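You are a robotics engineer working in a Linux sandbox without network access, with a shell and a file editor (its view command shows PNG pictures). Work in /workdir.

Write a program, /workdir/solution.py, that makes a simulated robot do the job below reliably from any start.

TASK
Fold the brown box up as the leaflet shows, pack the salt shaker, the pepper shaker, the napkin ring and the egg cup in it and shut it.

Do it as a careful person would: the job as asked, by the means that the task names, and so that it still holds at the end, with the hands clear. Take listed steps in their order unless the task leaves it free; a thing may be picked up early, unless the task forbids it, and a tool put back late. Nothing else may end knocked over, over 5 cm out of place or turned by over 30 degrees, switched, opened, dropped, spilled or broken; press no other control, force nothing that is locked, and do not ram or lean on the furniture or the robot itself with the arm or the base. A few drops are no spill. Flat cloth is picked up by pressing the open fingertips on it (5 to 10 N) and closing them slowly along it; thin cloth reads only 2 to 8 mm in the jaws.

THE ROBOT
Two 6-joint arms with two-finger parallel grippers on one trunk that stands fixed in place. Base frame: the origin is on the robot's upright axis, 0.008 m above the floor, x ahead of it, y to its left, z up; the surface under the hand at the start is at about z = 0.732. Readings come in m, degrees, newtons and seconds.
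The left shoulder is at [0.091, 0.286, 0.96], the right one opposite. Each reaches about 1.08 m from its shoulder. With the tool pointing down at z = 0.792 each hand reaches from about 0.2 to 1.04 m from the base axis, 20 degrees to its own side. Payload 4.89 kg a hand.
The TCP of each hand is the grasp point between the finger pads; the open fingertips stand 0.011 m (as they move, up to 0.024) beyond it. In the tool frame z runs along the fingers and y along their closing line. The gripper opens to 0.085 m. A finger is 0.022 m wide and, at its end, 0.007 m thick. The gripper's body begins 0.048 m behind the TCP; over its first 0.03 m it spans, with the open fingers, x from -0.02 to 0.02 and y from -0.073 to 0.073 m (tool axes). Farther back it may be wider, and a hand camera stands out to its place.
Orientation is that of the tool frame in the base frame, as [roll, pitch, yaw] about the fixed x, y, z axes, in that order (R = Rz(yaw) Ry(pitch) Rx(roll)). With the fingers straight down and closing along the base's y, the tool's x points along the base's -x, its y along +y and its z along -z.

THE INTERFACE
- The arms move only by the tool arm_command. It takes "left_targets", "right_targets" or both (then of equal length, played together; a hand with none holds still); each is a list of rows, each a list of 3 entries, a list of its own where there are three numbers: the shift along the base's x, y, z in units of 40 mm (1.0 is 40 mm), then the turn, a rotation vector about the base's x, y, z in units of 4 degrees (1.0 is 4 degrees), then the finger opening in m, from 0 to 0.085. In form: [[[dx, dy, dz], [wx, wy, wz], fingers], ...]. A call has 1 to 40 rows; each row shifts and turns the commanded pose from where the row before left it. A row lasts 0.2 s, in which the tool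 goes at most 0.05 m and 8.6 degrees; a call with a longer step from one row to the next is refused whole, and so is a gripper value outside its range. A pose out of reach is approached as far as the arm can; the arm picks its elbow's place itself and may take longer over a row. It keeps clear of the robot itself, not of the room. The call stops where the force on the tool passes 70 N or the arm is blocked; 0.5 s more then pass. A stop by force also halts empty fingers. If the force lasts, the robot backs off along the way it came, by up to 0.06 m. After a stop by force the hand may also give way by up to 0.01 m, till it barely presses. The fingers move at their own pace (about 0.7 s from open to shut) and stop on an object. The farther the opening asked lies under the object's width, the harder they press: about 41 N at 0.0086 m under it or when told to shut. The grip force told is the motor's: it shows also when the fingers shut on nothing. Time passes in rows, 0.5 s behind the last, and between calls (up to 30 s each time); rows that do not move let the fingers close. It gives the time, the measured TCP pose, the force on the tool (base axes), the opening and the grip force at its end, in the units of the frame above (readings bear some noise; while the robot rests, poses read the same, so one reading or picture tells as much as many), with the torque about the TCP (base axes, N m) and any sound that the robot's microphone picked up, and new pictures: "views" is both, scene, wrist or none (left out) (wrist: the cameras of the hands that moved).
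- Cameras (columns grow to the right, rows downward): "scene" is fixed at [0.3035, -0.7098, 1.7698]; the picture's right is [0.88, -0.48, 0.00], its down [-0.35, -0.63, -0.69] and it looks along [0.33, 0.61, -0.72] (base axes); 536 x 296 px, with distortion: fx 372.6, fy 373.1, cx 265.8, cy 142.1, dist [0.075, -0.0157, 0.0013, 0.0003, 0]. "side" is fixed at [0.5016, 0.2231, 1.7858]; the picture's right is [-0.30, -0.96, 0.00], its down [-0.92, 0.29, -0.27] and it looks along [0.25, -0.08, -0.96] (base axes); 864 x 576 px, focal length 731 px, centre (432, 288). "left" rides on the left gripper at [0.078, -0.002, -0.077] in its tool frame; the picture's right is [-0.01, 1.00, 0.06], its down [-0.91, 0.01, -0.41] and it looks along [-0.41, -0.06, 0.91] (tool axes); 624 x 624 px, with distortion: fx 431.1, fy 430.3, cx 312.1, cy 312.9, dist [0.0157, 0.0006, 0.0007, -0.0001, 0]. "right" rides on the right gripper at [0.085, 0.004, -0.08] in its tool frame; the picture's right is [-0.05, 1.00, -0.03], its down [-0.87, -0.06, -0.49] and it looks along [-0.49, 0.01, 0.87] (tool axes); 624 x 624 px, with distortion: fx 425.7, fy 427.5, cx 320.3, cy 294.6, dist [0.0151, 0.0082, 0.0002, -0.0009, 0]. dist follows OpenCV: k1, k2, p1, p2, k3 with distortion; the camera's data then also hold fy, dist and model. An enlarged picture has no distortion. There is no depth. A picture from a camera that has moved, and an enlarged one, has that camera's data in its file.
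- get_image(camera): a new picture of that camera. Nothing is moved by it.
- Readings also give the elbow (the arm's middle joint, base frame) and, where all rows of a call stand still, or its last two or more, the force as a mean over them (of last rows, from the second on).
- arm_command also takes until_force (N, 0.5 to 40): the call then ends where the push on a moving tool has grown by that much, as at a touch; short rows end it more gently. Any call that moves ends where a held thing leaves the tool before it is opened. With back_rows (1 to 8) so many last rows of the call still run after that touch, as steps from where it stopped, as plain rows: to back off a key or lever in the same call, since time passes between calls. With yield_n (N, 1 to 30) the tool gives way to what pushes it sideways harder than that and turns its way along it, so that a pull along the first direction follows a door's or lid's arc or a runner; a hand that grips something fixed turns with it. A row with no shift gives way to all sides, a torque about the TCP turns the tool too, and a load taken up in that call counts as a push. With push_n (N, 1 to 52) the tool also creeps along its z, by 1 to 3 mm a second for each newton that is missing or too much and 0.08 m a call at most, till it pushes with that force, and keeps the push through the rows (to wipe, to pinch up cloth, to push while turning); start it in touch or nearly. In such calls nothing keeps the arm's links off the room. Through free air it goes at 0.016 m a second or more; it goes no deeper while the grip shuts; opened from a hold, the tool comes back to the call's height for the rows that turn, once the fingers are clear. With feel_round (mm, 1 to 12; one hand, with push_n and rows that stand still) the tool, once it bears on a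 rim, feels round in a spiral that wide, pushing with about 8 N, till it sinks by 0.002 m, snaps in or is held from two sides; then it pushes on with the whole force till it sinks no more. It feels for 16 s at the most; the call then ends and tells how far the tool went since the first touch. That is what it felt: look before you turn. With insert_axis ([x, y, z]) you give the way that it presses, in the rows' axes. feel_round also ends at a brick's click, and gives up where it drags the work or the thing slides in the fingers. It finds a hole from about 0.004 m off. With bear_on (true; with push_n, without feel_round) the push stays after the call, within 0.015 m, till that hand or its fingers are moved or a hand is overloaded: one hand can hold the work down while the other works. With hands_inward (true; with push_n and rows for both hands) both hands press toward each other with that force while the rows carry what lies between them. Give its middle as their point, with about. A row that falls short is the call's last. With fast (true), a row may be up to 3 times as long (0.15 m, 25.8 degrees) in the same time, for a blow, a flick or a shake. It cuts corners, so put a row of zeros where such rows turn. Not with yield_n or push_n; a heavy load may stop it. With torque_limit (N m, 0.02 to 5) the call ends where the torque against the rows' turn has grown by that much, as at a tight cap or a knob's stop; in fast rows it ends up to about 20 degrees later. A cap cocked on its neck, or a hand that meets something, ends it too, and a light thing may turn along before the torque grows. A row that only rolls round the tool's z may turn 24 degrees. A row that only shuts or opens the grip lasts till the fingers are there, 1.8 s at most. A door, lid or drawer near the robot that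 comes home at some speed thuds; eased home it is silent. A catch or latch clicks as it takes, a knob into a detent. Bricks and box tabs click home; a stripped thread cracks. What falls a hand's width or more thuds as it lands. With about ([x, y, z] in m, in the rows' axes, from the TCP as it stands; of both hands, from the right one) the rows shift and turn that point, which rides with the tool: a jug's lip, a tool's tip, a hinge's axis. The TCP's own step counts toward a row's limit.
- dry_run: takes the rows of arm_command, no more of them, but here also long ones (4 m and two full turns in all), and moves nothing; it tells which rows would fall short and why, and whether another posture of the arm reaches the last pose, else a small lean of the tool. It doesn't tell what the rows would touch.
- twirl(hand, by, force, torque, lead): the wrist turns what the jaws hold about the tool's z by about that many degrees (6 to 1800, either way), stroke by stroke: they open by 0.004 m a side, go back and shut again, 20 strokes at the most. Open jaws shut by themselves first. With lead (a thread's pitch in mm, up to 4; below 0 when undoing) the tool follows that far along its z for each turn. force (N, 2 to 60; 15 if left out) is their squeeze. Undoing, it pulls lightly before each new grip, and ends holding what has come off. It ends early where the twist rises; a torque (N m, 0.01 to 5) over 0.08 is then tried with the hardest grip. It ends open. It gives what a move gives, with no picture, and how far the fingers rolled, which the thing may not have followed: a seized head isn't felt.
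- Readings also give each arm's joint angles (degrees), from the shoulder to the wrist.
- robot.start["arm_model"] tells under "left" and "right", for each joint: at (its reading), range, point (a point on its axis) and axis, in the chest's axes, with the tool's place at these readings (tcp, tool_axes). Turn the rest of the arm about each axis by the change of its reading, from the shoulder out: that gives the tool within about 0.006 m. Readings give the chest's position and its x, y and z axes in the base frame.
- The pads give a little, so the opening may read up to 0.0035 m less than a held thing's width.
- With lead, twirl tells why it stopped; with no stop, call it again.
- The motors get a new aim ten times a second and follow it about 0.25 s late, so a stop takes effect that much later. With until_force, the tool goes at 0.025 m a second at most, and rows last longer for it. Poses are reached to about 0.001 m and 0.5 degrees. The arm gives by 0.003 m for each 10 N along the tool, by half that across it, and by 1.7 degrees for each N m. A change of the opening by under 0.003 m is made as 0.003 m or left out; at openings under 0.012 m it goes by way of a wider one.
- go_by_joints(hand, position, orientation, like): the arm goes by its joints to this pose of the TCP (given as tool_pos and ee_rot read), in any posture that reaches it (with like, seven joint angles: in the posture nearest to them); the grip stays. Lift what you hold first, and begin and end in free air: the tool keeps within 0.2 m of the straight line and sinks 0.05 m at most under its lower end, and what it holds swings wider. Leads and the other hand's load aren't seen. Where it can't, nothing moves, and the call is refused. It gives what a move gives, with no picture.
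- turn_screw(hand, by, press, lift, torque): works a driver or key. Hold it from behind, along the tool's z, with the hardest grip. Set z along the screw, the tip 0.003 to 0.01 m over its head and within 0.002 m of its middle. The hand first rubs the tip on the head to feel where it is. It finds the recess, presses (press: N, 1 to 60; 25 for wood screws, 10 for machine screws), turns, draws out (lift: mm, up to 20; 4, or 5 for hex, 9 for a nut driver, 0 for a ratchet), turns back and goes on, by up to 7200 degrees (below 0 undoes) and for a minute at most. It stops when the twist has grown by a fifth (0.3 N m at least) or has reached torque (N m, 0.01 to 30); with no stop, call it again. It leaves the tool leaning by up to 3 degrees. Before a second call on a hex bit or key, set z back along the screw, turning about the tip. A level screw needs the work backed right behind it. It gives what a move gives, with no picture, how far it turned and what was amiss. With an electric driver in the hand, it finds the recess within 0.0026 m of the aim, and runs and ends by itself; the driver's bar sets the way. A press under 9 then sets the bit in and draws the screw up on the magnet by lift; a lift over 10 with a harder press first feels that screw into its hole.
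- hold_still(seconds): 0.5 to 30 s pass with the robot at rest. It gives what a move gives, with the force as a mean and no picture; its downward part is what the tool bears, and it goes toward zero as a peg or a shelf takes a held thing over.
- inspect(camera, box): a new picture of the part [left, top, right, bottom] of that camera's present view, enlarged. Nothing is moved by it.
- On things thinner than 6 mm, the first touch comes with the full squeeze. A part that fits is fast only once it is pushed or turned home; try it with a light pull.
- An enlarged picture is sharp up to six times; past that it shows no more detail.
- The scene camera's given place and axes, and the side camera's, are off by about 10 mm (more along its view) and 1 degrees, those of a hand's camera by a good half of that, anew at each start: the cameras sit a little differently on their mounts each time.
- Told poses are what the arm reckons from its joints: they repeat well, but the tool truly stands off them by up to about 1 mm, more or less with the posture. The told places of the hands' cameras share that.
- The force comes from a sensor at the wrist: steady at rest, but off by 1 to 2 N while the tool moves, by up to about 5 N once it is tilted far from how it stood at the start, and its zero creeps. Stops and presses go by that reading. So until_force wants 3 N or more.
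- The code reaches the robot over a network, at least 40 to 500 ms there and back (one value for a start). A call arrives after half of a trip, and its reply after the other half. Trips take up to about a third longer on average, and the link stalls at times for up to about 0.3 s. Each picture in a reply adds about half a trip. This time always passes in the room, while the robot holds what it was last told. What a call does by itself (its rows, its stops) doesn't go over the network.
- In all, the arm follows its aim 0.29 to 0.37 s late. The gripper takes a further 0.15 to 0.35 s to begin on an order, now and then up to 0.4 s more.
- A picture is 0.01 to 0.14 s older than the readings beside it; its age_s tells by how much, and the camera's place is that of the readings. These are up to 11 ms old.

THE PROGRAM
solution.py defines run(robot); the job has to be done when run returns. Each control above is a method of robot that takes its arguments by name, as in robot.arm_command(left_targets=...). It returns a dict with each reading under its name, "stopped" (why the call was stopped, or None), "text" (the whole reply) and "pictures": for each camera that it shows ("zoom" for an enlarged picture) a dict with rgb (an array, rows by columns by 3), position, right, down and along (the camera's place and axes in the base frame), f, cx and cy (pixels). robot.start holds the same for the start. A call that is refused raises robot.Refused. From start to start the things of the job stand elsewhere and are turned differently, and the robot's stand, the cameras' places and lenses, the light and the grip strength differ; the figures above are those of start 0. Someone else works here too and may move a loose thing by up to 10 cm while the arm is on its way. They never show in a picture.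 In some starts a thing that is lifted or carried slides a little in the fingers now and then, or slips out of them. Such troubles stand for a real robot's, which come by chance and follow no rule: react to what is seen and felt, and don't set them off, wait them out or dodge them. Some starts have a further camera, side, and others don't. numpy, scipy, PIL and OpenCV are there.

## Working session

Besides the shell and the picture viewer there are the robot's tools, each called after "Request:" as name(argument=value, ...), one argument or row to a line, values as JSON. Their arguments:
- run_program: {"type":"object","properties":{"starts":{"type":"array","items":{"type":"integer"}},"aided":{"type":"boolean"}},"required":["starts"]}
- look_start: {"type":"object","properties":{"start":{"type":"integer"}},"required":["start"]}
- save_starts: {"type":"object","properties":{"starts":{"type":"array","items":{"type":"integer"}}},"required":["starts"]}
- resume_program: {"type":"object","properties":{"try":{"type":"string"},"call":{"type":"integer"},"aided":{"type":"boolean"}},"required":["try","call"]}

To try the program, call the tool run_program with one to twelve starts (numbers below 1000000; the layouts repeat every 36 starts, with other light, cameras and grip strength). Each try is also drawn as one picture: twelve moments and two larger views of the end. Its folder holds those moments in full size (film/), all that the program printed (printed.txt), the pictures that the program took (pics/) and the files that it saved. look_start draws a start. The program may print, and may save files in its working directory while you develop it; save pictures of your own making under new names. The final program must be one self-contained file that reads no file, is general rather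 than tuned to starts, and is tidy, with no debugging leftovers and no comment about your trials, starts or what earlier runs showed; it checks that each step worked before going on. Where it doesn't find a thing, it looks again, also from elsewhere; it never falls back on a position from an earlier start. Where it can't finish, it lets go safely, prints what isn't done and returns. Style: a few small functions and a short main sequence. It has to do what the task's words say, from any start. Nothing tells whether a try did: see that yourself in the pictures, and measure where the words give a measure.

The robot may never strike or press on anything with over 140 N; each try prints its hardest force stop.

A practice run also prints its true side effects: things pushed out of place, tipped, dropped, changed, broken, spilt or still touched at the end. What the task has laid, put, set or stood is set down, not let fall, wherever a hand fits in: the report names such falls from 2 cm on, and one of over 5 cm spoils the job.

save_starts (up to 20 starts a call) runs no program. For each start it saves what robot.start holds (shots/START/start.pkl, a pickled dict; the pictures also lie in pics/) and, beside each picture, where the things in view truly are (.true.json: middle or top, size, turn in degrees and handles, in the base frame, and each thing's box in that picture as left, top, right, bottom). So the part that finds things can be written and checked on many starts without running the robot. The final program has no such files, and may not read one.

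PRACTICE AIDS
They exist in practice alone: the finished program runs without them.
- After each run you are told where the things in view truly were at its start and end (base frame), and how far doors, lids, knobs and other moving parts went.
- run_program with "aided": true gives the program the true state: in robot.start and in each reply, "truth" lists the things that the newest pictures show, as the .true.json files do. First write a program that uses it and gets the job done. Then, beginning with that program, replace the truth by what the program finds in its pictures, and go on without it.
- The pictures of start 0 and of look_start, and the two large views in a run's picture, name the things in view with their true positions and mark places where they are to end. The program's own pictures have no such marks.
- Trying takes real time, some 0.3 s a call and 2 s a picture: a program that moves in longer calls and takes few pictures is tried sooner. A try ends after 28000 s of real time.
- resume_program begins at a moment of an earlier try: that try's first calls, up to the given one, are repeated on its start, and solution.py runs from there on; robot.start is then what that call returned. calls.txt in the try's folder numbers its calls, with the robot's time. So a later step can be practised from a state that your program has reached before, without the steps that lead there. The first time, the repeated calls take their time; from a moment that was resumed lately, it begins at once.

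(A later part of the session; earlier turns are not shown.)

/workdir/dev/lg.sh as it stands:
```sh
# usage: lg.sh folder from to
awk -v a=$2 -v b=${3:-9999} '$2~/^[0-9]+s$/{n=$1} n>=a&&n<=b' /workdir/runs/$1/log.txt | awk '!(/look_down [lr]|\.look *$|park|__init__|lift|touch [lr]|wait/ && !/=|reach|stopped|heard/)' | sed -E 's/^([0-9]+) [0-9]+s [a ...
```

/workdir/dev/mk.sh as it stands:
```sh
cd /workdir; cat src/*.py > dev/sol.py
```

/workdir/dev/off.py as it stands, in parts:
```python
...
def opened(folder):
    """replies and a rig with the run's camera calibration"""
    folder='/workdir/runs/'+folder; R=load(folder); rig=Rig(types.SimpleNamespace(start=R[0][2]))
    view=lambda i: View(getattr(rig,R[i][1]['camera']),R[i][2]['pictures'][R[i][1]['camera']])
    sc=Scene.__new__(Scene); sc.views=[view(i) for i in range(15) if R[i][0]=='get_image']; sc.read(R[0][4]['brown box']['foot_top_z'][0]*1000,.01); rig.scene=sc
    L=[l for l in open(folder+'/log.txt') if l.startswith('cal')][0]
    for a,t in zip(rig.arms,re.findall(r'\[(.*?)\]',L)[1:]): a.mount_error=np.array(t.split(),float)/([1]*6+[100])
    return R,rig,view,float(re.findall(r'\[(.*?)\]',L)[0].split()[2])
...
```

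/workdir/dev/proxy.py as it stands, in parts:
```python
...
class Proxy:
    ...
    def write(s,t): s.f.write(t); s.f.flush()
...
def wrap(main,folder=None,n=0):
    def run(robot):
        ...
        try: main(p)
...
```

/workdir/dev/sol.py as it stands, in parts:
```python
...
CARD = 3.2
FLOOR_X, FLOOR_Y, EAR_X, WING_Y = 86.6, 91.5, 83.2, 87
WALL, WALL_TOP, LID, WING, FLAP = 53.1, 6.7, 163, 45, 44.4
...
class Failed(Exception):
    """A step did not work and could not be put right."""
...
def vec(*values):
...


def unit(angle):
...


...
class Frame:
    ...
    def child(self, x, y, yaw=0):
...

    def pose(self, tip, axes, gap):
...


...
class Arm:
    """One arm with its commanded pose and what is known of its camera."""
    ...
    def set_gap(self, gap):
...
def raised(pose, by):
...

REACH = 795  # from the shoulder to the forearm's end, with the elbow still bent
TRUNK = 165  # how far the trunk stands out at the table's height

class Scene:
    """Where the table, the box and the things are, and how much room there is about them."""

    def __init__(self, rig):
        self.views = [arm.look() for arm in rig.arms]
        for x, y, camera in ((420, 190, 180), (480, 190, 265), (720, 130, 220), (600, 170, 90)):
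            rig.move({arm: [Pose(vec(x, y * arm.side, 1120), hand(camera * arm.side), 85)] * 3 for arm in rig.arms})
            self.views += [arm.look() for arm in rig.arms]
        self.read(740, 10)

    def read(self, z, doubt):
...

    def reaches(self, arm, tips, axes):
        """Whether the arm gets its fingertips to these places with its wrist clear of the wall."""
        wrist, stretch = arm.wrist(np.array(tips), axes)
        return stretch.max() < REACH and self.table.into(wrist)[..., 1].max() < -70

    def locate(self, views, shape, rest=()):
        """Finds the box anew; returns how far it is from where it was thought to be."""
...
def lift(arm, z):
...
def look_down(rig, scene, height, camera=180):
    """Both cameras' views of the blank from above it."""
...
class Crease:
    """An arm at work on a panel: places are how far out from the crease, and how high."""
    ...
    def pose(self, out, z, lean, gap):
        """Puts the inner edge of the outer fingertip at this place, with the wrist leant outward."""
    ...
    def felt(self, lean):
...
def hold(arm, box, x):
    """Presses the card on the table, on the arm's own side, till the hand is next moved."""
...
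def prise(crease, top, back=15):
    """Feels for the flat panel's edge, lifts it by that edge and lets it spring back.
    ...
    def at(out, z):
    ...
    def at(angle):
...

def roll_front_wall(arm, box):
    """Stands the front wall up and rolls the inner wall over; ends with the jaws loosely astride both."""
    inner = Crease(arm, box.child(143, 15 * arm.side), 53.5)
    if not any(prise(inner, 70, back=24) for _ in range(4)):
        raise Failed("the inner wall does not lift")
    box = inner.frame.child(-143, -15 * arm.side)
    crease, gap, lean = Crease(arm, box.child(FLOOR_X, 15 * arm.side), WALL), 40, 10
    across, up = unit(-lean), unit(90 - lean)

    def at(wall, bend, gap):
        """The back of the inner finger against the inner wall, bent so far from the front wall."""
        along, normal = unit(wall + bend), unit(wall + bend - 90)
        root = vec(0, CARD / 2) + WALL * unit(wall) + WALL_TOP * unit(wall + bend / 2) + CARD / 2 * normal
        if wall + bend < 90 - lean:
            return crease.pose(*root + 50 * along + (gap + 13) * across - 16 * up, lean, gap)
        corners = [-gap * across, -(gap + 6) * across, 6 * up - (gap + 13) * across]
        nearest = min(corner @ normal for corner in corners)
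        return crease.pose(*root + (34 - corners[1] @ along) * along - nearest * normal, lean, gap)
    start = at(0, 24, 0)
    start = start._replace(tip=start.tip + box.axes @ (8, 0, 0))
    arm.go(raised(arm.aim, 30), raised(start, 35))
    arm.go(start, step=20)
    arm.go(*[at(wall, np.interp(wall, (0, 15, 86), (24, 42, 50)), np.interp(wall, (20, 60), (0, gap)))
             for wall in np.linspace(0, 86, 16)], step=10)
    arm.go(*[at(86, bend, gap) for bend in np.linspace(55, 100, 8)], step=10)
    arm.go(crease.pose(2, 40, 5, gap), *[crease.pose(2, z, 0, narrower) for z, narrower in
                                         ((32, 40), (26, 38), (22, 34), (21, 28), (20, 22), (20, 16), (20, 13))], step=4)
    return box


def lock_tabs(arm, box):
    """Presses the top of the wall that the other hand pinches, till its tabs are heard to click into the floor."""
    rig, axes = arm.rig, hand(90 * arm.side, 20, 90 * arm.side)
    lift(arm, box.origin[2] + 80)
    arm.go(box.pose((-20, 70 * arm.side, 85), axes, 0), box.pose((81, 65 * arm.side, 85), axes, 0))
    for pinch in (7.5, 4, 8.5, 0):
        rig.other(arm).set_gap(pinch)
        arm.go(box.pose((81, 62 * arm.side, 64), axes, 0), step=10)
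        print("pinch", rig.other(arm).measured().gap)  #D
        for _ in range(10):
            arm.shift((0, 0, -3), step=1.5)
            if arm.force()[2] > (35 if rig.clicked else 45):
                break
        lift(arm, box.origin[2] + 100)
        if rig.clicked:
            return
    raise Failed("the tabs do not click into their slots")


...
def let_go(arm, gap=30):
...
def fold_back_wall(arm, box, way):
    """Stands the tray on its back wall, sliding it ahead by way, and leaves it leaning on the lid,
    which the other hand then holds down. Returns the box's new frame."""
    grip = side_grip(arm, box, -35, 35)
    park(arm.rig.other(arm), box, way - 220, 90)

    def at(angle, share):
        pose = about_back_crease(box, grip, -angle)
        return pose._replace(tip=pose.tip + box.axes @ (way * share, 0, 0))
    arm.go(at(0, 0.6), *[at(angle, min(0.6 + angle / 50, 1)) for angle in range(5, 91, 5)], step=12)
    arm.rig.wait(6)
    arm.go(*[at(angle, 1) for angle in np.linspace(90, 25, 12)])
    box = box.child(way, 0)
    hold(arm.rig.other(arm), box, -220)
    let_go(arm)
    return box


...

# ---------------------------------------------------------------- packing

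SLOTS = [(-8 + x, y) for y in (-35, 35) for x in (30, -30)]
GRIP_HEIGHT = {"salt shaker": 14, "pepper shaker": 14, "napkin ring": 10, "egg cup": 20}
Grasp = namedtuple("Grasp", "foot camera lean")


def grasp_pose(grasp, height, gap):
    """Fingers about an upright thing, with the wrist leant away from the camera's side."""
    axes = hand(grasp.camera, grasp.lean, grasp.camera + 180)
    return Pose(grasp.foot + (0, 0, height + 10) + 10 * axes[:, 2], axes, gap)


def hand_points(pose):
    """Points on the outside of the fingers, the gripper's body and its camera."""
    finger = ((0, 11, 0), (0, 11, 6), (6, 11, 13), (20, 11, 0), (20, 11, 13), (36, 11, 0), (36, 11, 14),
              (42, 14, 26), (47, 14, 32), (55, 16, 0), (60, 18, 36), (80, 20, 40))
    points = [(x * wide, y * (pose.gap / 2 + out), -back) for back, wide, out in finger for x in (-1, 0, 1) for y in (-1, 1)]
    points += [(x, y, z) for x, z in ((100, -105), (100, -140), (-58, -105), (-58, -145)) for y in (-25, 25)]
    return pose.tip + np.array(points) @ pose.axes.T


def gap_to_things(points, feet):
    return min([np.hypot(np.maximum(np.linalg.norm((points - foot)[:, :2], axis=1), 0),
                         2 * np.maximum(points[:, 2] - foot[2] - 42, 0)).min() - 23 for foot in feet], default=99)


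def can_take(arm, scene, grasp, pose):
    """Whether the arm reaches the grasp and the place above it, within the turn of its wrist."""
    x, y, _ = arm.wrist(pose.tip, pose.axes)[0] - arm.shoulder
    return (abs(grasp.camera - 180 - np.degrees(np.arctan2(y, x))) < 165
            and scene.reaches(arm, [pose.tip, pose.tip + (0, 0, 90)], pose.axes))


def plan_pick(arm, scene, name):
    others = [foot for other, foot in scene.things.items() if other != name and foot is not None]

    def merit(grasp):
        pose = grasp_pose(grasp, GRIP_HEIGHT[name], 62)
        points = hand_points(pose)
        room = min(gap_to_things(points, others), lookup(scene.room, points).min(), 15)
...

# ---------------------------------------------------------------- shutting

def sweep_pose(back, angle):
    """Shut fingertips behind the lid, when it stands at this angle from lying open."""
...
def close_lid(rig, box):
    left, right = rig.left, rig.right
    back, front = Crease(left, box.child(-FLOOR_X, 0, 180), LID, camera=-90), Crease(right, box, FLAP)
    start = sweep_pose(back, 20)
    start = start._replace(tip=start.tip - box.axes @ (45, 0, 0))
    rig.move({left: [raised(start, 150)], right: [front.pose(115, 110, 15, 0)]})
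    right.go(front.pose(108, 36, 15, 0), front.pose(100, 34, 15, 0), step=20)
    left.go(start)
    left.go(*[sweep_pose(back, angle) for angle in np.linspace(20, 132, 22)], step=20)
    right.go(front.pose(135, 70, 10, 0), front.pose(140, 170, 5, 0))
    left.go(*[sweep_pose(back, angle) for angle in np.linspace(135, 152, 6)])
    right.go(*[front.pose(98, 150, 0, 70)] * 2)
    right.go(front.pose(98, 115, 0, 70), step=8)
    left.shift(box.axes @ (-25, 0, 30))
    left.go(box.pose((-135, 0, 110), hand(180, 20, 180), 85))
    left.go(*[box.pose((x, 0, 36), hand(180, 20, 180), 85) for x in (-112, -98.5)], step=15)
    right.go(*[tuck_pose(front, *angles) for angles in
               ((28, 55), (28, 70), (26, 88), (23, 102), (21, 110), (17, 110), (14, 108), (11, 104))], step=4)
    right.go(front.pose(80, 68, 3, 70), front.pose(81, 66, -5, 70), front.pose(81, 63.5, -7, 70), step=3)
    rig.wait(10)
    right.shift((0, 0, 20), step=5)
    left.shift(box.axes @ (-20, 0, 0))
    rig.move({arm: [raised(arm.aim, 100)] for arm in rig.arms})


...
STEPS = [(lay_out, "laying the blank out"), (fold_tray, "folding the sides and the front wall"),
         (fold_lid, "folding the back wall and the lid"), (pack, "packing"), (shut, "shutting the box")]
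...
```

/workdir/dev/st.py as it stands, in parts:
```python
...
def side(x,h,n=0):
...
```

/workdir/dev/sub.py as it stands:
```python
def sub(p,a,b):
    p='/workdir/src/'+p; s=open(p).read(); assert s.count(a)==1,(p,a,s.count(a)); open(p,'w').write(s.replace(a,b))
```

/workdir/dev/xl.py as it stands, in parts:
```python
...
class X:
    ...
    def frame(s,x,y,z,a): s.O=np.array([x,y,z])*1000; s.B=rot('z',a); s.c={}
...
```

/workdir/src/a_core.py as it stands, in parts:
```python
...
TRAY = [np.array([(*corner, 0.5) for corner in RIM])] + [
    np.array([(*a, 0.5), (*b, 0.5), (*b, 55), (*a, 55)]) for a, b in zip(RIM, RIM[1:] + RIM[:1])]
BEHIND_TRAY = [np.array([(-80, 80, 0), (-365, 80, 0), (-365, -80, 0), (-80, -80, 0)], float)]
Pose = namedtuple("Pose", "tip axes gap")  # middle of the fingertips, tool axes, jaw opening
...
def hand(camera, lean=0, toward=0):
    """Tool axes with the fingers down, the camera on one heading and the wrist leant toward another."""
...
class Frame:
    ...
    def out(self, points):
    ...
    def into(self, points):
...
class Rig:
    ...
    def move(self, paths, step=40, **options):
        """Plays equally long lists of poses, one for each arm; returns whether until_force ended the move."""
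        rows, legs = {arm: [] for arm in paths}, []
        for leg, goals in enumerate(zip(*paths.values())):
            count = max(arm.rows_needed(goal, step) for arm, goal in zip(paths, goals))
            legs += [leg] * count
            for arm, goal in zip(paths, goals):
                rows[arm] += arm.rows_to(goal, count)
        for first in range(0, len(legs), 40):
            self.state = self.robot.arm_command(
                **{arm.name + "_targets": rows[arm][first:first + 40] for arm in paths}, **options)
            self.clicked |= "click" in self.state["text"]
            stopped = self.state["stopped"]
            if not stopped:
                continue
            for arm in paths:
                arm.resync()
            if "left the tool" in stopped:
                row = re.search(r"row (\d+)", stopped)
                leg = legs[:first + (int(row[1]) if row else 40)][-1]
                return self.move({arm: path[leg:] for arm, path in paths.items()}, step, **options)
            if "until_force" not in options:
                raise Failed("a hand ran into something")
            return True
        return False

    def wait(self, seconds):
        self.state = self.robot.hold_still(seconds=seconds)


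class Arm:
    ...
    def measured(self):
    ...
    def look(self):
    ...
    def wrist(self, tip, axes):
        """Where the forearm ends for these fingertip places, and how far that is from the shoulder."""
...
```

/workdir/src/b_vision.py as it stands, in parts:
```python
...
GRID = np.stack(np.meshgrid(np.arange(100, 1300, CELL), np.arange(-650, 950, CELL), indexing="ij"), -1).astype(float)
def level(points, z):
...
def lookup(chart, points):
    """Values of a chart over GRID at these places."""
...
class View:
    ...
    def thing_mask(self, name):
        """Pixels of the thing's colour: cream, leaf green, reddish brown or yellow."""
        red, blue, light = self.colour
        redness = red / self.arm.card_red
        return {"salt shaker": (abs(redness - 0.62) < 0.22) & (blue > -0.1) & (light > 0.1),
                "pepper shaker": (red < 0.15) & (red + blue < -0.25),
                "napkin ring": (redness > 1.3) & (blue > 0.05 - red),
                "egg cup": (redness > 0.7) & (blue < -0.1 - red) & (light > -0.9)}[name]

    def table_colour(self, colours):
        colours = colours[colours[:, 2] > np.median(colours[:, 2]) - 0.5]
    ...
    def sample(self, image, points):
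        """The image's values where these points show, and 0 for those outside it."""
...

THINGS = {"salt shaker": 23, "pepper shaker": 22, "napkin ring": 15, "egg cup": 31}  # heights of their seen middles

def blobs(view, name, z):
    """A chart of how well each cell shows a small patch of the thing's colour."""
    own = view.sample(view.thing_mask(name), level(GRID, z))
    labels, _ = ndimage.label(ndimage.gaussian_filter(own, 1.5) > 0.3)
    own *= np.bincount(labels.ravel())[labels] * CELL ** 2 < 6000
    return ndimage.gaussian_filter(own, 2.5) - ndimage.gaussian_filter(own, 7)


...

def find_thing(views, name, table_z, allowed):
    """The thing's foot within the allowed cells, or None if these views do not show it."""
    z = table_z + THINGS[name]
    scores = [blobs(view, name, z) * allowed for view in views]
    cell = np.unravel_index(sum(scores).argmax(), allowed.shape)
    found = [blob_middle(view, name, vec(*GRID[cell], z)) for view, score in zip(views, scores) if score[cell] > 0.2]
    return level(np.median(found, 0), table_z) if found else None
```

Request:
resume_program(
  try="036_start0",
  call=137,
  aided=true,
)

```text
start 0: the program ran to its end; ended at 328 s after 18 calls; force stops 0; side effects: order box is still touched; picture: runs/037_start0/film.png
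truly, at the start (base frame, m): brown box middle [0.678, 0.05, 0.733], turned 131.0 degrees; salt shaker middle [0.945, 0.232, 0.752], turned 50.0 degrees; brown box inside top [0.677, 0.049, 0.735], turned 131.0 degrees; pepper shaker middle [1.005, 0.279, 0.752], turned -73.0 degrees; napkin ring middle [0.899, 0.373, 0.746], turned 93.0 degrees; egg cup middle [0.862, 0.454, 0.751], turned 172.0 degrees; brown box lid middle [0.51, -0.094, 0.733], turned to 0.0 degrees (shut 90.0, open 0.0); brown box back wall middle [0.592, -0.024, 0.733], turned to -0.0 degrees (shut 90.0, open 0.0); brown box left lid wing middle [0.577, -0.178, 0.733], turned to 0.0 degrees (shut 90.0, open 0.0); brown box left back ear middle [0.669, -0.113, 0.733], turned to 0.0 degrees (shut 90.0, open 0.0); brown box right lid wing middle [0.437, -0.014, 0.733], turned to 0.0 degrees (shut 90.0, open 0.0); brown box right back ear middle [0.516, 0.067, 0.733], turned to 0.0 degrees (shut 90.0, open 0.0); brown box lid flap middle [0.431, -0.161, 0.733], turned to 0.0 degrees (shut 90.0, open 0.0); brown box left side middle [0.755, -0.04, 0.733], turned to 0.0 degrees (shut 90.0, open 0.0); brown box right side middle [0.601, 0.14, 0.733], turned to 0.0 degrees (shut 90.0, open 0.0); brown box front wall middle [0.764, 0.124, 0.733], turned to -0.0 degrees (shut 90.0, open 0.0)
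truly, at the end (base frame, m): brown box middle [0.564, 0.002, 0.733], turned 87.0 degrees; salt shaker middle [0.945, 0.232, 0.752], turned 50.0 degrees; brown box inside top [0.562, 0.002, 0.735], turned 87.0 degrees; pepper shaker middle [1.005, 0.279, 0.752], turned -73.0 degrees; napkin ring middle [0.899, 0.373, 0.746], turned 93.0 degrees; egg cup middle [0.862, 0.454, 0.751], turned 172.0 degrees; brown box left side middle [0.559, -0.093, 0.76], turned to 82.3 degrees (shut 90.0, open 0.0); brown box inner wall middle [0.734, -0.008, 0.745], turned to 20.2 degrees (shut 90.0, open 0.0); brown box left back ear middle [0.447, -0.094, 0.759], turned to -13.3 degrees (shut 90.0, open 0.0); brown box wall top middle [0.707, -0.006, 0.734], turned to 5.3 degrees (shut 90.0, open 0.0); brown box back wall middle [0.451, 0.008, 0.734], turned to 0.1 degrees (shut 90.0, open 0.0); brown box front wall middle [0.677, -0.005, 0.734], turned to -0.0 degrees (shut 90.0, open 0.0); brown box right front ear middle [0.653, 0.062, 0.763], turned to 84.7 degrees (shut 90.0, open 0.0); brown box left front ear middle [0.646, -0.069, 0.764], turned to 84.3 degrees (shut 90.0, open 0.0); brown box right side middle [0.569, 0.096, 0.76], turned to 83.4 degrees (shut 90.0, open 0.0); brown box right back ear middle [0.459, 0.112, 0.759], turned to -18.8 degrees (shut 90.0, open 0.0)
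truly, parts that move: brown box lid turns from 90 (shut) to 0 (open) degrees: 0 at the start, -0.1 to 0 on the way, -0.1 at the end; brown box back wall turns from 90 (shut) to 0 (open) degrees: -0 at the start, -0 to 0.1 on the way, 0.1 at the end; brown box left lid wing turns from 90 (shut) to 0 (open) degrees: 0 at the start, 0 to 0 on the way, 0 at the end; brown box left back ear turns from 90 (shut) to 0 (open) degrees: 0 at the start, -28.5 to 0 on the way, -13.3 at the end; brown box right lid wing turns from 90 (shut) to 0 (open) degrees: 0 at the start, 0 to 0 on the way, 0 at the end; brown box right back ear turns from 90 (shut) to 0 (open) degrees: 0 at the start, -38.8 to 0 on the way, -18.8 at the end; brown box lid flap turns from 90 (shut) to 0 (open) degrees: 0 at the start, 0 to 0 on the way, -0 at the end; brown box left side turns from 90 (shut) to 0 (open) degrees: 0 at the start, 0 to 147 on the way, 82.3 at the end
 (0, gap)))
    ~~~~~~^^^^^^^^^^^^^^^^^^^^^^^^^^^^^^^^^^^^^^^^^^^^^^^^^^^^^^^^^^^^^^^^^^^^^^^^^^^^^^^^^^^^^^^^^^^^
             for wall in np.linspace(0, 86, 16)], step=10)
             ^^^^^^^^^^^^^^^^^^^^^^^^^^^^^^^^^^^^^^^^^^^^^
  File "solution.py", line 11, in slow
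    raise KeyError
KeyError
```

```bash
cd /workdir; sh dev/lg.sh 037_start0 136 | head -22
```

```text
136 roll_front_wall l 776,3,772.4 w0 F0,0,-1 
137 roll_front_wall l 776,3,736.4 w0 F0,0,0 
138 roll_front_wall l 774,4,737.1 w0 F0,0,0 
139 roll_front_wall l 771,4,736.2 w0 F0,0,-1 
140 roll_front_wall l 768,4,736.9 w0 F0,0,-1 
141 roll_front_wall l 767,4,742.5 w0 F2,0,0 wt=7 
142 roll_front_wall l 765,3,747.4 w0 F2,0,0 iw=23 
143 roll_front_wall l 763,4,753.0 w0 F2,-1,-1 iw=25 wt=9 fw=3 
144 roll_front_wall l 760,4,757.4 w0 F2,0,-1 iw=27 
145 roll_front_wall l 757,4,762.3 w0 F2,0,-1 iw=29 wt=11 fw=6 
146 roll_front_wall l 755,4,767.4 w0 F2,0,-1 fw=8 
147 roll_front_wall l 752,5,770.8 w0 F1,0,-2 iw=32 wt=13 
148 roll_front_wall l 749,5,774.7 w0 F2,-2,-1 iw=34 fw=10 
149 roll_front_wall l 746,5,778.3 w0 F2,0,-2 fw=12 
150 roll_front_wall l 744,5,781.0 w2 F2,-1,-1 iw=38 wt=16 
151 roll_front_wall l 742,5,783.6 w2 F3,0,-1 
152 roll_front_wall l 740,5,786.3 w2 F2,0,-1 fw=14 
153 roll_front_wall l 739,6,788.8 w9 F3,-1,0 iw=42 wt=18 
154 roll_front_wall l 737,6,790.9 w9 F2,0,-1 
155 roll_front_wall l 735,5,793.6 w10 F0,0,-1 iw=20 wt=5 fw=0 
Traceback (most recent call last):
  File "/workdir/dev/proxy.py", line 38, in run
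```

```bash
cd /workdir/dev && python3 - <<'E'
from sub import sub
s=open('/workdir/src/d_fold.py').read()
a=s.index('def roll_front_wall'); b=s.index('def lock_tabs')
s=s[:a]+'''def roll_pose(crease, wall, bend, gap):
    """The back of the inner finger against the inner wall, which is so far bent from the front wall."""
    lean, slope = 10, wall + bend
    across, up, along, normal = unit(-lean), unit(90 - lean), unit(slope), unit(slope - 90)
    edge = vec(0, CARD / 2) + WALL * unit(wall) + WALL_TOP * unit(wall + bend / 2) + CARD / 2 * normal + 50 * along
    under = np.interp(slope, (24, 55, 110, 140), (17, 30, 30, 16))
    if slope < 90 - lean:
        return crease.pose(*edge + (gap + 13) * across - under * up, lean, gap)
    corners = [-gap * across, -(gap + 6) * across, 6 * up - (gap + 13) * across]
    nearest = min(corner @ normal for corner in corners)
    return crease.pose(*edge - (under + corners[1] @ along) * along - nearest * normal, lean, gap)


def roll_front_wall(arm, box):
    """Stands the front wall up and rolls the inner wall over; ends with the jaws astride both.
    Returns the box's frame, corrected by what was felt."""
    inner = Crease(arm, box.child(143, 15 * arm.side), 53.5)
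    for _ in range(4):
        prise(inner, 70, back=24)
        box = inner.frame.child(-143, -15 * arm.side)
        crease = Crease(arm, box.child(FLOOR_X, 15 * arm.side), WALL)
        start = roll_pose(crease, 0, 24, 0)
        outside = start._replace(tip=start.tip + box.axes @ (8, 0, 0))
        arm.go(raised(arm.aim, 30), raised(outside, 35))
        arm.go(outside, step=20)
        arm.go(*[roll_pose(crease, *stage) for stage in (
            (0, 24, 0), (1, 33, 0), (4, 40, 0), (8, 46, 0), (12, 53, 0), (15, 62, 0), (20, 68, 0), (28, 68, 0),
            (36, 67, 0), (44, 65, 0), (52, 63, 8), (60, 61, 16), (68, 59, 24), (76, 57, 32), (86, 52, 40))], step=8)
        arm.go(*[roll_pose(crease, 86, bend, 40) for bend in np.linspace(55, 100, 8)], step=10)
        arm.go(crease.pose(2, 40, 5, 40), *[crease.pose(2, z, 0, gap) for z, gap in (
            (32, 40), (26, 38), (22, 34), (21, 28), (20, 22), (20, 16), (20, 13))], step=4)
        if arm.set_gap(4) > 7:
            return box
        let_go(arm, 40)
    raise Failed("the front wall does not roll over")


'''+s[b:]
open('/workdir/src/d_fold.py','w').write(s)
E
sh mk.sh; cd ..; cat > solution.py <<'E'
import sys; sys.path.insert(0,'/workdir/dev')
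import sol
from sol import *
from proxy import wrap
go=Arm.go
def slow(self,*poses,**kw):
    if self.rig.robot.n==138:
        for p in poses: go(self,p,**kw)
        return
    return go(self,*poses,**kw)
Arm.go=slow
sol.STEPS[2:]=[]
run=wrap(sol.run,'036_start0',137)
E
```

```text
(no output)
```

Request:
resume_program(
  try="036_start0",
  call=137,
  aided=true,
)

```text
start 0: the program ran to its end; ended at 364 s after 34 calls; force stops 0; side effects: none; picture: runs/038_start0/film.png
truly, at the start (base frame, m): brown box middle [0.678, 0.05, 0.733], turned 131.0 degrees; salt shaker middle [0.945, 0.232, 0.752], turned 50.0 degrees; brown box inside top [0.677, 0.049, 0.735], turned 131.0 degrees; pepper shaker middle [1.005, 0.279, 0.752], turned -73.0 degrees; napkin ring middle [0.899, 0.373, 0.746], turned 93.0 degrees; egg cup middle [0.862, 0.454, 0.751], turned 172.0 degrees; brown box lid middle [0.51, -0.094, 0.733], turned to 0.0 degrees (shut 90.0, open 0.0); brown box back wall middle [0.592, -0.024, 0.733], turned to -0.0 degrees (shut 90.0, open 0.0); brown box left lid wing middle [0.577, -0.178, 0.733], turned to 0.0 degrees (shut 90.0, open 0.0); brown box left back ear middle [0.669, -0.113, 0.733], turned to 0.0 degrees (shut 90.0, open 0.0); brown box right lid wing middle [0.437, -0.014, 0.733], turned to 0.0 degrees (shut 90.0, open 0.0); brown box right back ear middle [0.516, 0.067, 0.733], turned to 0.0 degrees (shut 90.0, open 0.0); brown box lid flap middle [0.431, -0.161, 0.733], turned to 0.0 degrees (shut 90.0, open 0.0); brown box left side middle [0.755, -0.04, 0.733], turned to 0.0 degrees (shut 90.0, open 0.0); brown box right side middle [0.601, 0.14, 0.733], turned to 0.0 degrees (shut 90.0, open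 0.0); brown box front wall middle [0.764, 0.124, 0.733], turned to -0.0 degrees (shut 90.0, open 0.0)
truly, at the end (base frame, m): brown box middle [0.564, 0.001, 0.734], turned 87.0 degrees; salt shaker middle [0.945, 0.232, 0.752], turned 50.0 degrees; brown box inside top [0.562, 0.001, 0.735], turned 87.0 degrees; pepper shaker middle [1.005, 0.279, 0.752], turned -73.0 degrees; napkin ring middle [0.899, 0.373, 0.746], turned 93.0 degrees; egg cup middle [0.862, 0.454, 0.751], turned 172.0 degrees; brown box wall top middle [0.647, -0.003, 0.787], turned to 79.1 degrees (shut 90.0, open 0.0); brown box inner wall middle [0.643, -0.003, 0.762], turned to 99.9 degrees (shut 90.0, open 0.0); brown box front wall middle [0.651, -0.003, 0.76], turned to 89.6 degrees (shut 90.0, open 0.0); brown box right front ear middle [0.65, 0.059, 0.761], turned to 89.6 degrees (shut 90.0, open 0.0); brown box left front ear middle [0.644, -0.066, 0.761], turned to 89.6 degrees (shut 90.0, open 0.0); brown box right side middle [0.569, 0.093, 0.76], turned to 88.8 degrees (shut 90.0, open 0.0); brown box left side middle [0.559, -0.091, 0.76], turned to 88.8 degrees (shut 90.0, open 0.0); brown box left back ear middle [0.447, -0.092, 0.76], turned to -13.3 degrees (shut 90.0, open 0.0); brown box back wall middle [0.451, 0.007, 0.734], turned to 0.2 degrees (shut 90.0, open 0.0); brown box right back ear middle [0.458, 0.108, 0.76], turned to -18.8 degrees (shut 90.0, open 0.0)
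truly, parts that move: brown box lid turns from 90 (shut) to 0 (open) degrees: 0 at the start, 0 to 0 on the way, 0 at the end; brown box back wall turns from 90 (shut) to 0 (open) degrees: -0 at the start, -1.8 to 0.3 on the way, 0.2 at the end; brown box left lid wing turns from 90 (shut) to 0 (open) degrees: 0 at the start, 0 to 0 on the way, 0 at the end; brown box left back ear turns from 90 (shut) to 0 (open) degrees: 0 at the start, -13.3 to 0 on the way, -13.3 at the end; brown box right lid wing turns from 90 (shut) to 0 (open) degrees: 0 at the start, 0 to 0 on the way, 0 at the end; brown box right back ear turns from 90 (shut) to 0 (open) degrees: 0 at the start, -18.8 to 0 on the way, -18.8 at the end; brown box lid flap turns from 90 (shut) to 0 (open) degrees: 0 at the start, 0 to 0 on the way, 0 at the end; brown box left side turns from 90 (shut) to 0 (open) degrees: 0 at the start, 0 to 88.8 on the way, 88.8 at the end
```

```bash
cd /workdir; sh dev/lg.sh 038_start0 138 | head -42
```

```text
138 roll_front_wall l 767,4,736.6 w0 F0,-1,0 
139 roll_front_wall l 765,4,742.7 w0 F3,0,0 iw=24 wt=8 
140 roll_front_wall l 758,4,749.7 w0 F4,0,0 iw=32 wt=12 
141 roll_front_wall l 751,4,755.9 w0 F4,0,0 iw=38 wt=15 fw=2 
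142 roll_front_wall l 741,6,764.6 w0 F3,0,0 iw=43 wt=18 fw=6 
143 roll_front_wall l 730,6,771.6 w0 F4,0,0 iw=48 wt=20 fw=10 
144 roll_front_wall l 722,7,778.8 w0 F4,0,0 fw=16 
145 roll_front_wall l 714,7,786.1 w0 F3,1,-1 fw=24 
146 roll_front_wall l 706,7,792.7 w0 F3,0,0 fw=31 
147 roll_front_wall l 697,8,798.9 w0 F4,1,2 iw=46 fw=40 
148 roll_front_wall l 690,8,804.8 w8 F3,0,1 iw=42 wt=18 fw=51 
149 roll_front_wall l 683,8,808.7 w16 F2,1,1 iw=39 wt=16 fw=61 
150 roll_front_wall l 674,9,812.2 w24 F2,0,0 iw=37 fw=70 lfe=86 
151 roll_front_wall l 666,9,813.8 w33 F2,0,1 iw=35 fw=78 rfe=88 
152 roll_front_wall l 657,10,813.6 w40 F2,0,0 wt=14 fw=86 lfe=89 
153 roll_front_wall l 643,11,790.3 w40 F0,0,5 wt=23 iw=69 fw=89 
154 roll_front_wall l 643,11,770.3 w24 F-23,8,37 wt=29 iw=112 rfe=90 
155 set_gap l 645,10,764.6 w17 F-12,4,25 wt=44 iw=116 ls=86 rs=86 
156 lift r 513,-42,794.7 w0 F0,1,0 wt=59 iw=121 ls=88 rs=88 
157 lock_tabs r 643,-69,817.2 w0 F-1,0,1 
158 set_gap l 649,10,755.0 w10 F1,0,3 
159 lock_tabs r 643,-66,796.4 w0 F0,1,1 
pinch 9.6
160 lock_tabs r 643,-66,794.0 w0 F0,1,2 
161 lock_tabs r 643,-66,793.6 w0 F-2,1,7 
162 lock_tabs r 643,-66,793.1 w0 F-3,1,14 iw=119 
163 lock_tabs r 644,-66,793.1 w0 F-4,1,20 wt=61 
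164 lock_tabs r 644,-66,792.6 w0 F-6,0,25 wt=69 iw=111 bw=-2 
165 lock_tabs r 644,-66,791.3 w0 F-7,1,29 wt=80 iw=100 heard: click, click 
166 lock_tabs r 644,-66,791.3 w0 F-8,2,36 
167 lift r 643,-66,831.8 w0 F0,0,1 bw=0 
170 set_gap l 648,10,754.5 w40 F0,0,0 
171 let_go l 648,10,824.4 w40 F0,0,-1 
```

```bash
cd /workdir/dev && python3 - <<'E'
from sub import sub
# out of reach
sub('a_core.py','''            stopped = self.state["stopped"]
            if not stopped:
                continue
''','''            stopped = self.state["stopped"]
            if not stopped:
                continue
''')
sub('a_core.py','''            return True
        return False
''','''            return True
        if "out of reach" in self.state["text"] and any(
                np.linalg.norm(arm.measured().tip - arm.aim.tip) > 8 for arm in paths):
            raise Failed("a hand does not reach where it has to go")
        return False
''')
# back wall
sub('d_fold.py','''    """Stands the tray on its back wall, sliding it ahead by way, and leaves it leaning on the lid,
    which the other hand then holds down. Returns the box's new frame."""
''','''    """Slides the box ahead by way and, while the other hand holds the lid down, stands the tray on its
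    back wall for a while. Returns the box's new frame."""
''')
sub('d_fold.py','''    arm.go(at(0, 0.6), *[at(angle, min(0.6 + angle / 50, 1)) for angle in range(5, 91, 5)], step=12)
    arm.rig.wait(6)
    arm.go(*[at(angle, 1) for angle in np.linspace(90, 25, 12)])
    box = box.child(way, 0)
    hold(arm.rig.other(arm), box, -220)
    let_go(arm)
    return box
''','''    arm.go(*[at(angle, 0.6 + angle / 50) for angle in range(0, 21, 5)], step=12)
    hold(arm.rig.other(arm), box, way - 220)
    arm.go(*[at(angle, 1) for angle in range(25, 91, 5)], step=12)
    arm.rig.wait(8)
    arm.go(*[at(angle, 1) for angle in np.linspace(90, 25, 12)])
    let_go(arm)
    return box.child(way, 0)
''')
# survey
sub('c_place.py','''        self.views = [arm.look() for arm in rig.arms]
        for x, y, camera in ((420, 190, 180), (480, 190, 265), (720, 130, 220), (600, 170, 90)):
            rig.move({arm: [Pose(vec(x, y * arm.side, 1120), hand(camera * arm.side), 85)] * 3 for arm in rig.arms})
            self.views += [arm.look() for arm in rig.arms]
        self.read(740, 10)
''','''        self.views = [arm.look() for arm in rig.arms] + survey(rig)
        self.read(740, 10)
''')
sub('c_place.py','''class Scene:
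''','''def survey(rig, ahead=0):
    """Both cameras' views of the whole table."""
    views = []
    for x, y, camera in ((420, 190, 180), (480, 190, 265), (720, 130, 220), (600, 170, 90)):
        rig.move({arm: [Pose(vec(x + ahead, y * arm.side, 1120), hand(camera * arm.side), 85)] * 3 for arm in rig.arms})
        views += [arm.look() for arm in rig.arms]
    return views


class Scene:
''')
sub('c_place.py','''    def reaches(self, arm, tips, axes):
''','''    def reaches(self, arm, tips, axes, reach=REACH):
''')
sub('c_place.py','stretch.max() < REACH and','stretch.max() < reach and')
sub('c_place.py','REACH = 795  # from the shoulder to the forearm\'s end, with the elbow still bent','REACH, FULL_REACH = 795, 812  # from the shoulder to the forearm\'s end, with the elbow bent and nearly straight')
sub('b_vision.py','''    scores = [blobs(view, name, z) * allowed for view in views]
''','''    scores = [blobs(view, name, z) * allowed for view in views]
    if name == "napkin ring":  # the gleam inside the egg cup has its colour
        scores = [score * (blobs(view, "egg cup", z) < 0.15) for view, score in zip(views, scores)]
''')
s=open('/workdir/src/e_pack.py').read()
b=s.index('# ---------------------------------------------------------------- shutting')
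open('/workdir/src/e_pack.py','w').write('''# ---------------------------------------------------------------- packing

SLOTS = [(-8 + x * spread, y * spread, CARD) for spread in (1, 1.3) for y in (-35, 35) for x in (30, -30)]
BESIDE_TRAY = [(x, y, 0) for x in (-40, 40, 120, 200) for y in (180, 250)]
GRIP_HEIGHT = {"salt shaker": 14, "pepper shaker": 14, "napkin ring": 10, "egg cup": 20}
OPEN, SHUT = 62, 20
Grasp = namedtuple("Grasp", "name foot camera lean")


def grasp_pose(grasp, gap, above=0):
    """Fingers about a thing, with the wrist leant away from the camera's side."""
    axes = hand(grasp.camera, grasp.lean, grasp.camera + 180)
    return Pose(grasp.foot + (0, 0, GRIP_HEIGHT[grasp.name] + 10 + above) + 10 * axes[:, 2], axes, gap)


def hand_points(pose):
    """Points on the outside of the fingers, the gripper's body and its camera."""
    finger = ((0, 11, 0), (0, 11, 6), (6, 11, 13), (20, 11, 0), (20, 11, 13), (36, 11, 0), (36, 11, 14),
              (42, 14, 26), (47, 14, 32), (55, 16, 0), (60, 18, 36), (80, 20, 40))
    points = [(x * wide, y * (pose.gap / 2 + out), -back) for back, wide, out in finger for x in (-1, 0, 1) for y in (-1, 1)]
    points += [(x, y, z) for x, z in ((100, -105), (100, -140), (-58, -105), (-58, -145)) for y in (-25, 25)]
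    return pose.tip + np.array(points) @ pose.axes.T


def depth_in_tray(box, points):
    """How far these points are inside the tray's walls."""
    x, y, _ = box.into(points).T
    return np.min([78 - x, x + 81, 89 - abs(y)], 0)


def other_feet(scene, name):
    return [foot for other, foot in scene.things.items() if other != name and foot is not None]


def hand_room(arm, scene, grasp, gap):
    """The least gap between the hand in this grasp and all else; far below zero if the arm cannot get there."""
    pose = grasp_pose(grasp, gap)
    x, y, _ = arm.wrist(pose.tip, pose.axes)[0] - arm.shoulder
    tips = [pose.tip, pose.tip + (0, 0, 90)]
    if abs(grasp.camera - 180 - np.degrees(np.arctan2(y, x))) > 160 or not scene.reaches(arm, tips, pose.axes, FULL_REACH):
        return -1000
    points = hand_points(pose)
    x, y, z = scene.box.into(points).T
    depth = depth_in_tray(scene.box, points)
    gaps = [np.maximum(depth if depth_in_tray(scene.box, grasp.foot) > 0 else -depth - 10, z - 57),
            np.max([x + 90, abs(y) - 92, z + 0.75 * (x + 80)], 0), lookup(scene.room, points)]
    gaps += [np.hypot(np.linalg.norm((points - foot)[:, :2], axis=1), 2 * np.maximum(z - 44, 0)) - 23
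             for foot in other_feet(scene, grasp.name)]
    return min(np.min(gaps), 15) - 5 * (not scene.reaches(arm, tips, pose.axes))


def plan_pick(arm, scene, name):
    def merit(grasp):
        return hand_room(arm, scene, grasp, OPEN) - 0.25 * grasp.lean - 0.01 * abs(grasp.camera - 180)
    best = max((Grasp(name, scene.things[name], camera, lean) for camera in range(10, 341, 10) for lean in range(0, 56, 5)),
               key=merit)
    print("pick", *best, merit(best))  #D
    if merit(best) < -500:
        raise Failed(f"the {name} is out of reach")
    return best


def plan_put(arm, scene, held, gap):
    """The free place in the tray that leaves the opening fingers the most room; if the thing is held too
    aslant for any, a place beside the tray from which it can be taken anew."""
    def merit(grasp):
        free = min([np.linalg.norm(grasp.foot - foot) - 46 for foot in other_feet(scene, held.name)], default=99)
        room = hand_room(arm, scene, grasp, gap) - 0.005 * abs(grasp.camera - held.camera)
        if depth_in_tray(scene.box, grasp.foot) < 0:
            return min(room, free / 4) - 18
        return min(room, 3 * free, 6 - 0.005 * abs(grasp.camera - held.camera))
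    best = max((held._replace(foot=scene.box.out(place), camera=camera)
                for place in SLOTS + BESIDE_TRAY for camera in range(10, 321, 10)), key=merit)
    print("put", scene.box.into(best.foot), best[2:], merit(best))  #D
    return best


def look_for(scene, name, views, near=None, within=130):
    allowed = scene.open & (near is None or np.linalg.norm(GRID - near[:2], axis=-1) < within)
    foot = scene.things[name] = find_thing(views, name, scene.table.origin[2], allowed)
    if foot is not None and depth_in_tray(scene.box, foot) > 0:
        foot[2] += CARD
    return foot


def pick(arm, scene, name):
    """Comes down on the thing, seeing on the way that it is still there; returns the grasp, or None."""
    grasp = plan_pick(arm, scene, name)
    for above, guard in ((90, {}), (42, {}), (0, {"step": 5, "until_force": 4})):
        if arm.go(*[grasp_pose(grasp, OPEN, above)] * 2, **guard):
            break
        foot = look_for(scene, name, [arm.look()], grasp.foot)
        print("seen", foot)  #D
        if foot is None or np.linalg.norm(foot - grasp.foot) > 15:
            break
        if above:
            grasp = grasp._replace(foot=foot)
        elif SHUT + 4 < arm.set_gap(SHUT) < OPEN - 6:
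            return grasp
    arm.set_gap(OPEN)
    lift(arm, grasp.foot[2] + 110)
    return None


def put(arm, scene, held):
    """Carries the held thing over, sets it down and lets go; returns whether it stayed in the hand till then."""
    gap = arm.measured().gap + 9

    def holding():
        return arm.measured().gap > SHUT + 4
    for _ in range(3):
        goal = plan_put(arm, scene, held, gap)
        way = zip(np.linspace(held.foot, goal.foot, 7), np.linspace(held.camera, goal.camera, 7))
        arm.go(*[grasp_pose(held._replace(foot=foot, camera=camera), SHUT, 78) for foot, camera in way], step=20)
        held = goal
        if not holding() or scene.locate([each.look() for each in arm.rig.arms], TRAY, BEHIND_TRAY) < 5:
            break
    if holding():
        arm.go(grasp_pose(goal, SHUT, -6), step=4, until_force=4)
        print("down", arm.measured().tip - grasp_pose(goal, SHUT).tip)  #D
    arrived = holding()
    scene.things[held.name] = goal.foot if arrived else None
    arm.set_gap(gap)
    lift(arm, scene.box.origin[2] + 110)
    return arrived


def stowed(scene, name):
    """Whether the thing is in the tray, clear of where the lid's wings and flap go."""
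    return scene.things[name] is not None and depth_in_tray(scene.box, scene.things[name]) > 27


def pack(rig, scene):
    arm, packed = rig.left, []
    for attempt in range(14):
        views = look_down(rig, scene, 260, 90)
        scene.locate(views, TRAY, BEHIND_TRAY)
        for name in packed:
            look_for(scene, name, views, scene.box.origin)
        packed = [name for name in packed if stowed(scene, name)]
        print("packed", [scene.box.into(scene.things[name])[:2] for name in packed])  #D
        if len(packed) == len(THINGS):
            return
        name = next(name for name in THINGS if name not in packed)
        if scene.things[name] is None:
            views += survey(rig, 40 * (attempt % 3 - 1))
            for other in THINGS.keys() - packed:
                look_for(scene, other, views)
        rig.move({arm: [scene.box.pose((0, 150, 180), hand(180), OPEN)],
                  rig.right: [scene.box.pose((0, -330, 330), hand(-90), 85)]})
        held = scene.things[name] is not None and pick(arm, scene, name)
        if held and put(arm, scene, held):
            packed.append(name)
        arm.go(scene.box.pose((0, 150, 180), hand(180), OPEN))
    raise Failed(f"the {name} could not be packed")


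'''+s[b:])
sub('e_pack.py','''    start = sweep_pose(back, 20)
    start = start._replace(tip=start.tip - box.axes @ (45, 0, 0))
    rig.move({left: [raised(start, 150)], right''','''    start = back.pose(242, 38, 12, 0)
    rig.move({left: [raised(start, 180)], right''')
sub('e_pack.py','''    left.go(*[sweep_pose(back, angle) for angle in np.linspace(20, 132, 22)], step=20)''','''    left.go(back.pose(205, 38, 22, 0), *[sweep_pose(back, angle) for angle in np.linspace(20, 132, 22)], step=20)''')
E
sh mk.sh; cat > t13.py <<'E'
from off import *
# best effective heights, and scores
import sol
D={k:[] for k in THINGS}; S={k:[] for k in THINGS}
for f in ['036_start%d'%s for s in(9,10,12,13,23,28,31)]:
    R,rig,view,z=opened(f)
    for i,r in enumerate(R):
        if r[0]=='get_image' and ('pick' in r[3] or 'shut' in r[3] and 'find_tray' in r[3] and r[4]['brown box lid']['now']<5):
            v=view(i)
            for k in THINGS:
                c=np.array(r[4][k]['centre'])*1000
                if 'pick' in r[3] and np.linalg.norm(c[:2]/1000-R[i-1][2]['left_tool_pos'][:2])>.03: continue
                zz=z+3*('shut' in r[3])
                p=find_thing([v],k,zz,rig.scene.open&(np.linalg.norm(GRID-c[:2],axis=-1)<130))
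                S[k].append(float(lookup(ndimage.maximum_filter(blobs(v,k,zz+THINGS[k]),5),c[None])[0]))
                if p is None or np.linalg.norm(p[:2]-c[:2])>8: print(f,i,k,p if p is None else p-c,S[k][-1]); continue
                D[k].append([*(p-c)[:2],*((c-v.place)[:2]/(v.place[2]-c[2]))])
for k in D:
    a=np.array(D[k]); h=(a[:,:2]*a[:,2:]).sum()/(a[:,2:]**2).sum(); e=np.linalg.norm(a[:,:2]-h*a[:,2:],axis=1)
    print(k,len(a),'h %.1f mean %.1f max %.1f'%(THINGS[k]+h,e.mean(),e.max()),(np.sort(S[k])[:5]*100).round())
E
python3 t13.py
```

```text
036_start12 363 salt shaker [  2.1  -8.4 -19.1] 0.454385370016098
036_start13 297 salt shaker [ 58.2 -79.9 -19.8] 0.3715967535972595
036_start13 329 napkin ring None 0.062251534312963486
036_start23 350 salt shaker [  2.2  -8.7 -21.4] 0.533939778804779
036_start23 373 salt shaker [  1.9  -9.2 -21.4] 0.5333086252212524
036_start23 396 salt shaker [  1.3  -8.6 -21.4] 0.5344387292861938
036_start28 329 napkin ring None 0.13934698700904846
036_start28 363 salt shaker [  2.5  -7.8 -19.7] 0.5627149343490601
036_start31 328 napkin ring None 0.13601864874362946
salt shaker 27 h 28.3 mean 2.4 max 6.7 [37. 45. 45. 49. 51.]
pepper shaker 31 h 22.7 mean 1.5 max 3.8 [42. 42. 49. 49. 49.]
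napkin ring 25 h 19.2 mean 2.7 max 4.7 [ 6. 14. 14. 18. 20.]
egg cup 24 h 32.7 mean 1.8 max 4.8 [27. 28. 37. 37. 38.]
```

```bash
cd /workdir/dev && python3 - <<'E'
from sub import sub
sub('b_vision.py','(blue > -0.1) & (light > 0.1)','(blue > -0.1) & (light > -0.1)')
sub('b_vision.py','''        return {"salt shaker"''','''        mask = {"salt shaker"''')
sub('b_vision.py','''(light > -0.9)}[name]
''','''(light > -0.9)}[name]
        return cv2.medianBlur(np.uint8(mask), 5)
''')
sub('b_vision.py','''    own = view.sample(view.thing_mask(name), level(GRID, z))
''','''    own = view.sample(view.thing_mask(name), level(GRID, z))
    own = (own + ndimage.grey_closing(own, 7)) / 2
''')
sub('b_vision.py','{"salt shaker": 23, "pepper shaker": 22, "napkin ring": 15, "egg cup": 31}','{"salt shaker": 26, "pepper shaker": 23, "napkin ring": 20, "egg cup": 33}')
sub('b_vision.py','''def find_thing(views, name, table_z, allowed):
    """The thing's foot within the allowed cells, or None if these views do not show it."""''','''def find_thing(views, name, table_z, likely):
    """The thing's foot, given a chart of how likely each place is, or None if these views do not show it."""''')
sub('b_vision.py','[blobs(view, name, z) * allowed for view in views]','[blobs(view, name, z) for view in views]')
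sub('b_vision.py','np.unravel_index(sum(scores).argmax(), allowed.shape)','np.unravel_index((sum(scores) * likely).argmax(), likely.shape)')
sub('e_pack.py','''near=None, within=130):
    allowed = scene.open & (near is None or np.linalg.norm(GRID - near[:2], axis=-1) < within)
    foot = scene.things[name] = find_thing(views, name, scene.table.origin[2], allowed)''','''near=None):
    likely = 1 if near is None else np.interp(np.linalg.norm(GRID - near[:2], axis=-1), (20, 125, 135), (1, 0.5, 0))
    foot = scene.things[name] = find_thing(views, name, scene.table.origin[2], scene.open * likely)''')
E
sh mk.sh; python3 - <<'E'
s=open('t13.py').read()
s=s.replace("p=find_thing([v],k,zz,rig.scene.open&(np.linalg.norm(GRID-c[:2],axis=-1)<130))","p=look_for(rig.scene,k,[v],c)")
s=s.replace("    for i,r in enumerate(R):\n","""    print([None if p is None else round(np.linalg.norm(p[:2]-np.array(R[0][4][k]['centre'][:2])*1000)) for k,p in rig.scene.things.items()],end=' ')
    for i,r in enumerate(R):
        if r[0]=='get_image' and ('pack' in r[3] or 'shut' in r[3]) and i%2:
            v=view(i); egg=blobs(v,'egg cup',z+20)
            for k in THINGS:
                c=np.array(r[4][k]['centre'])*1000
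                if c[2]>z+40: continue
                b=blobs(v,k,z+THINGS[k])*rig.scene.open*(np.linalg.norm(GRID-c[:2],axis=-1)>35)*(egg<.15 if k[0]=='n' else 1)
                FP[k].append((round(float(b.max()),2),f[9:],i,GRID.reshape(-1,2)[b.argmax()].tolist()))
""")
s=s.replace("for f in","FP={k:[] for k in THINGS}\nfor f in",1)+"    print('  false',sorted(FP[k])[::-1][:5])\n"
open('t13.py','w').write(s)
E
python3 t13.py
```

```text
[2, 4, 2, 2] [0, 2, 4, 3] [5, 8, 6, 4] 036_start12 295 salt shaker None -0.0016964924288913608
036_start12 297 salt shaker [ 15.9  21.1 -20. ] -0.007967505604028702
036_start12 299 salt shaker None -4.170766260358505e-06
036_start12 363 salt shaker [  2.4  -7.9 -23. ] 0.5251786708831787
[5, 1, 4, 2] [2, 1, 3, 1] [3, 2, 4, 6] [5, 5, 4, 3] salt shaker 29 h 28.0 mean 2.8 max 5.5 [-1. -0. -0. 51. 53.]
  false [(0.58, '23', 333, [755.0, 480.0]), (0.57, '31', 383, [955.0, -55.0]), (0.57, '31', 351, [955.0, -55.0]), (0.57, '23', 277, [905.0, -235.0]), (0.57, '13', 413, [1040.0, 70.0])]
pepper shaker 31 h 23.4 mean 2.1 max 5.5 [48. 49. 52. 53. 53.]
  false [(0.46, '28', 303, [710.0, 255.0]), (0.44, '28', 291, [705.0, 255.0]), (0.42, '23', 293, [740.0, 195.0]), (0.35, '28', 299, [675.0, 305.0]), (0.34, '10', 309, [1100.0, 315.0])]
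napkin ring 28 h 19.7 mean 2.2 max 4.5 [36. 37. 37. 38. 38.]
  false [(0.51, '28', 323, [795.0, 315.0]), (0.51, '28', 303, [795.0, 315.0]), (0.49, '23', 343, [610.0, -30.0]), (0.46, '10', 279, [735.0, 320.0]), (0.45, '13', 323, [835.0, 240.0])]
egg cup 24 h 33.5 mean 2.1 max 6.8 [41. 44. 45. 46. 48.]
  false [(0.51, '31', 319, [830.0, 230.0]), (0.51, '28', 295, [835.0, 275.0]), (0.5, '31', 305, [830.0, 230.0]), (0.49, '23', 327, [620.0, 250.0]), (0.45, '13', 291, [695.0, 250.0])]
```

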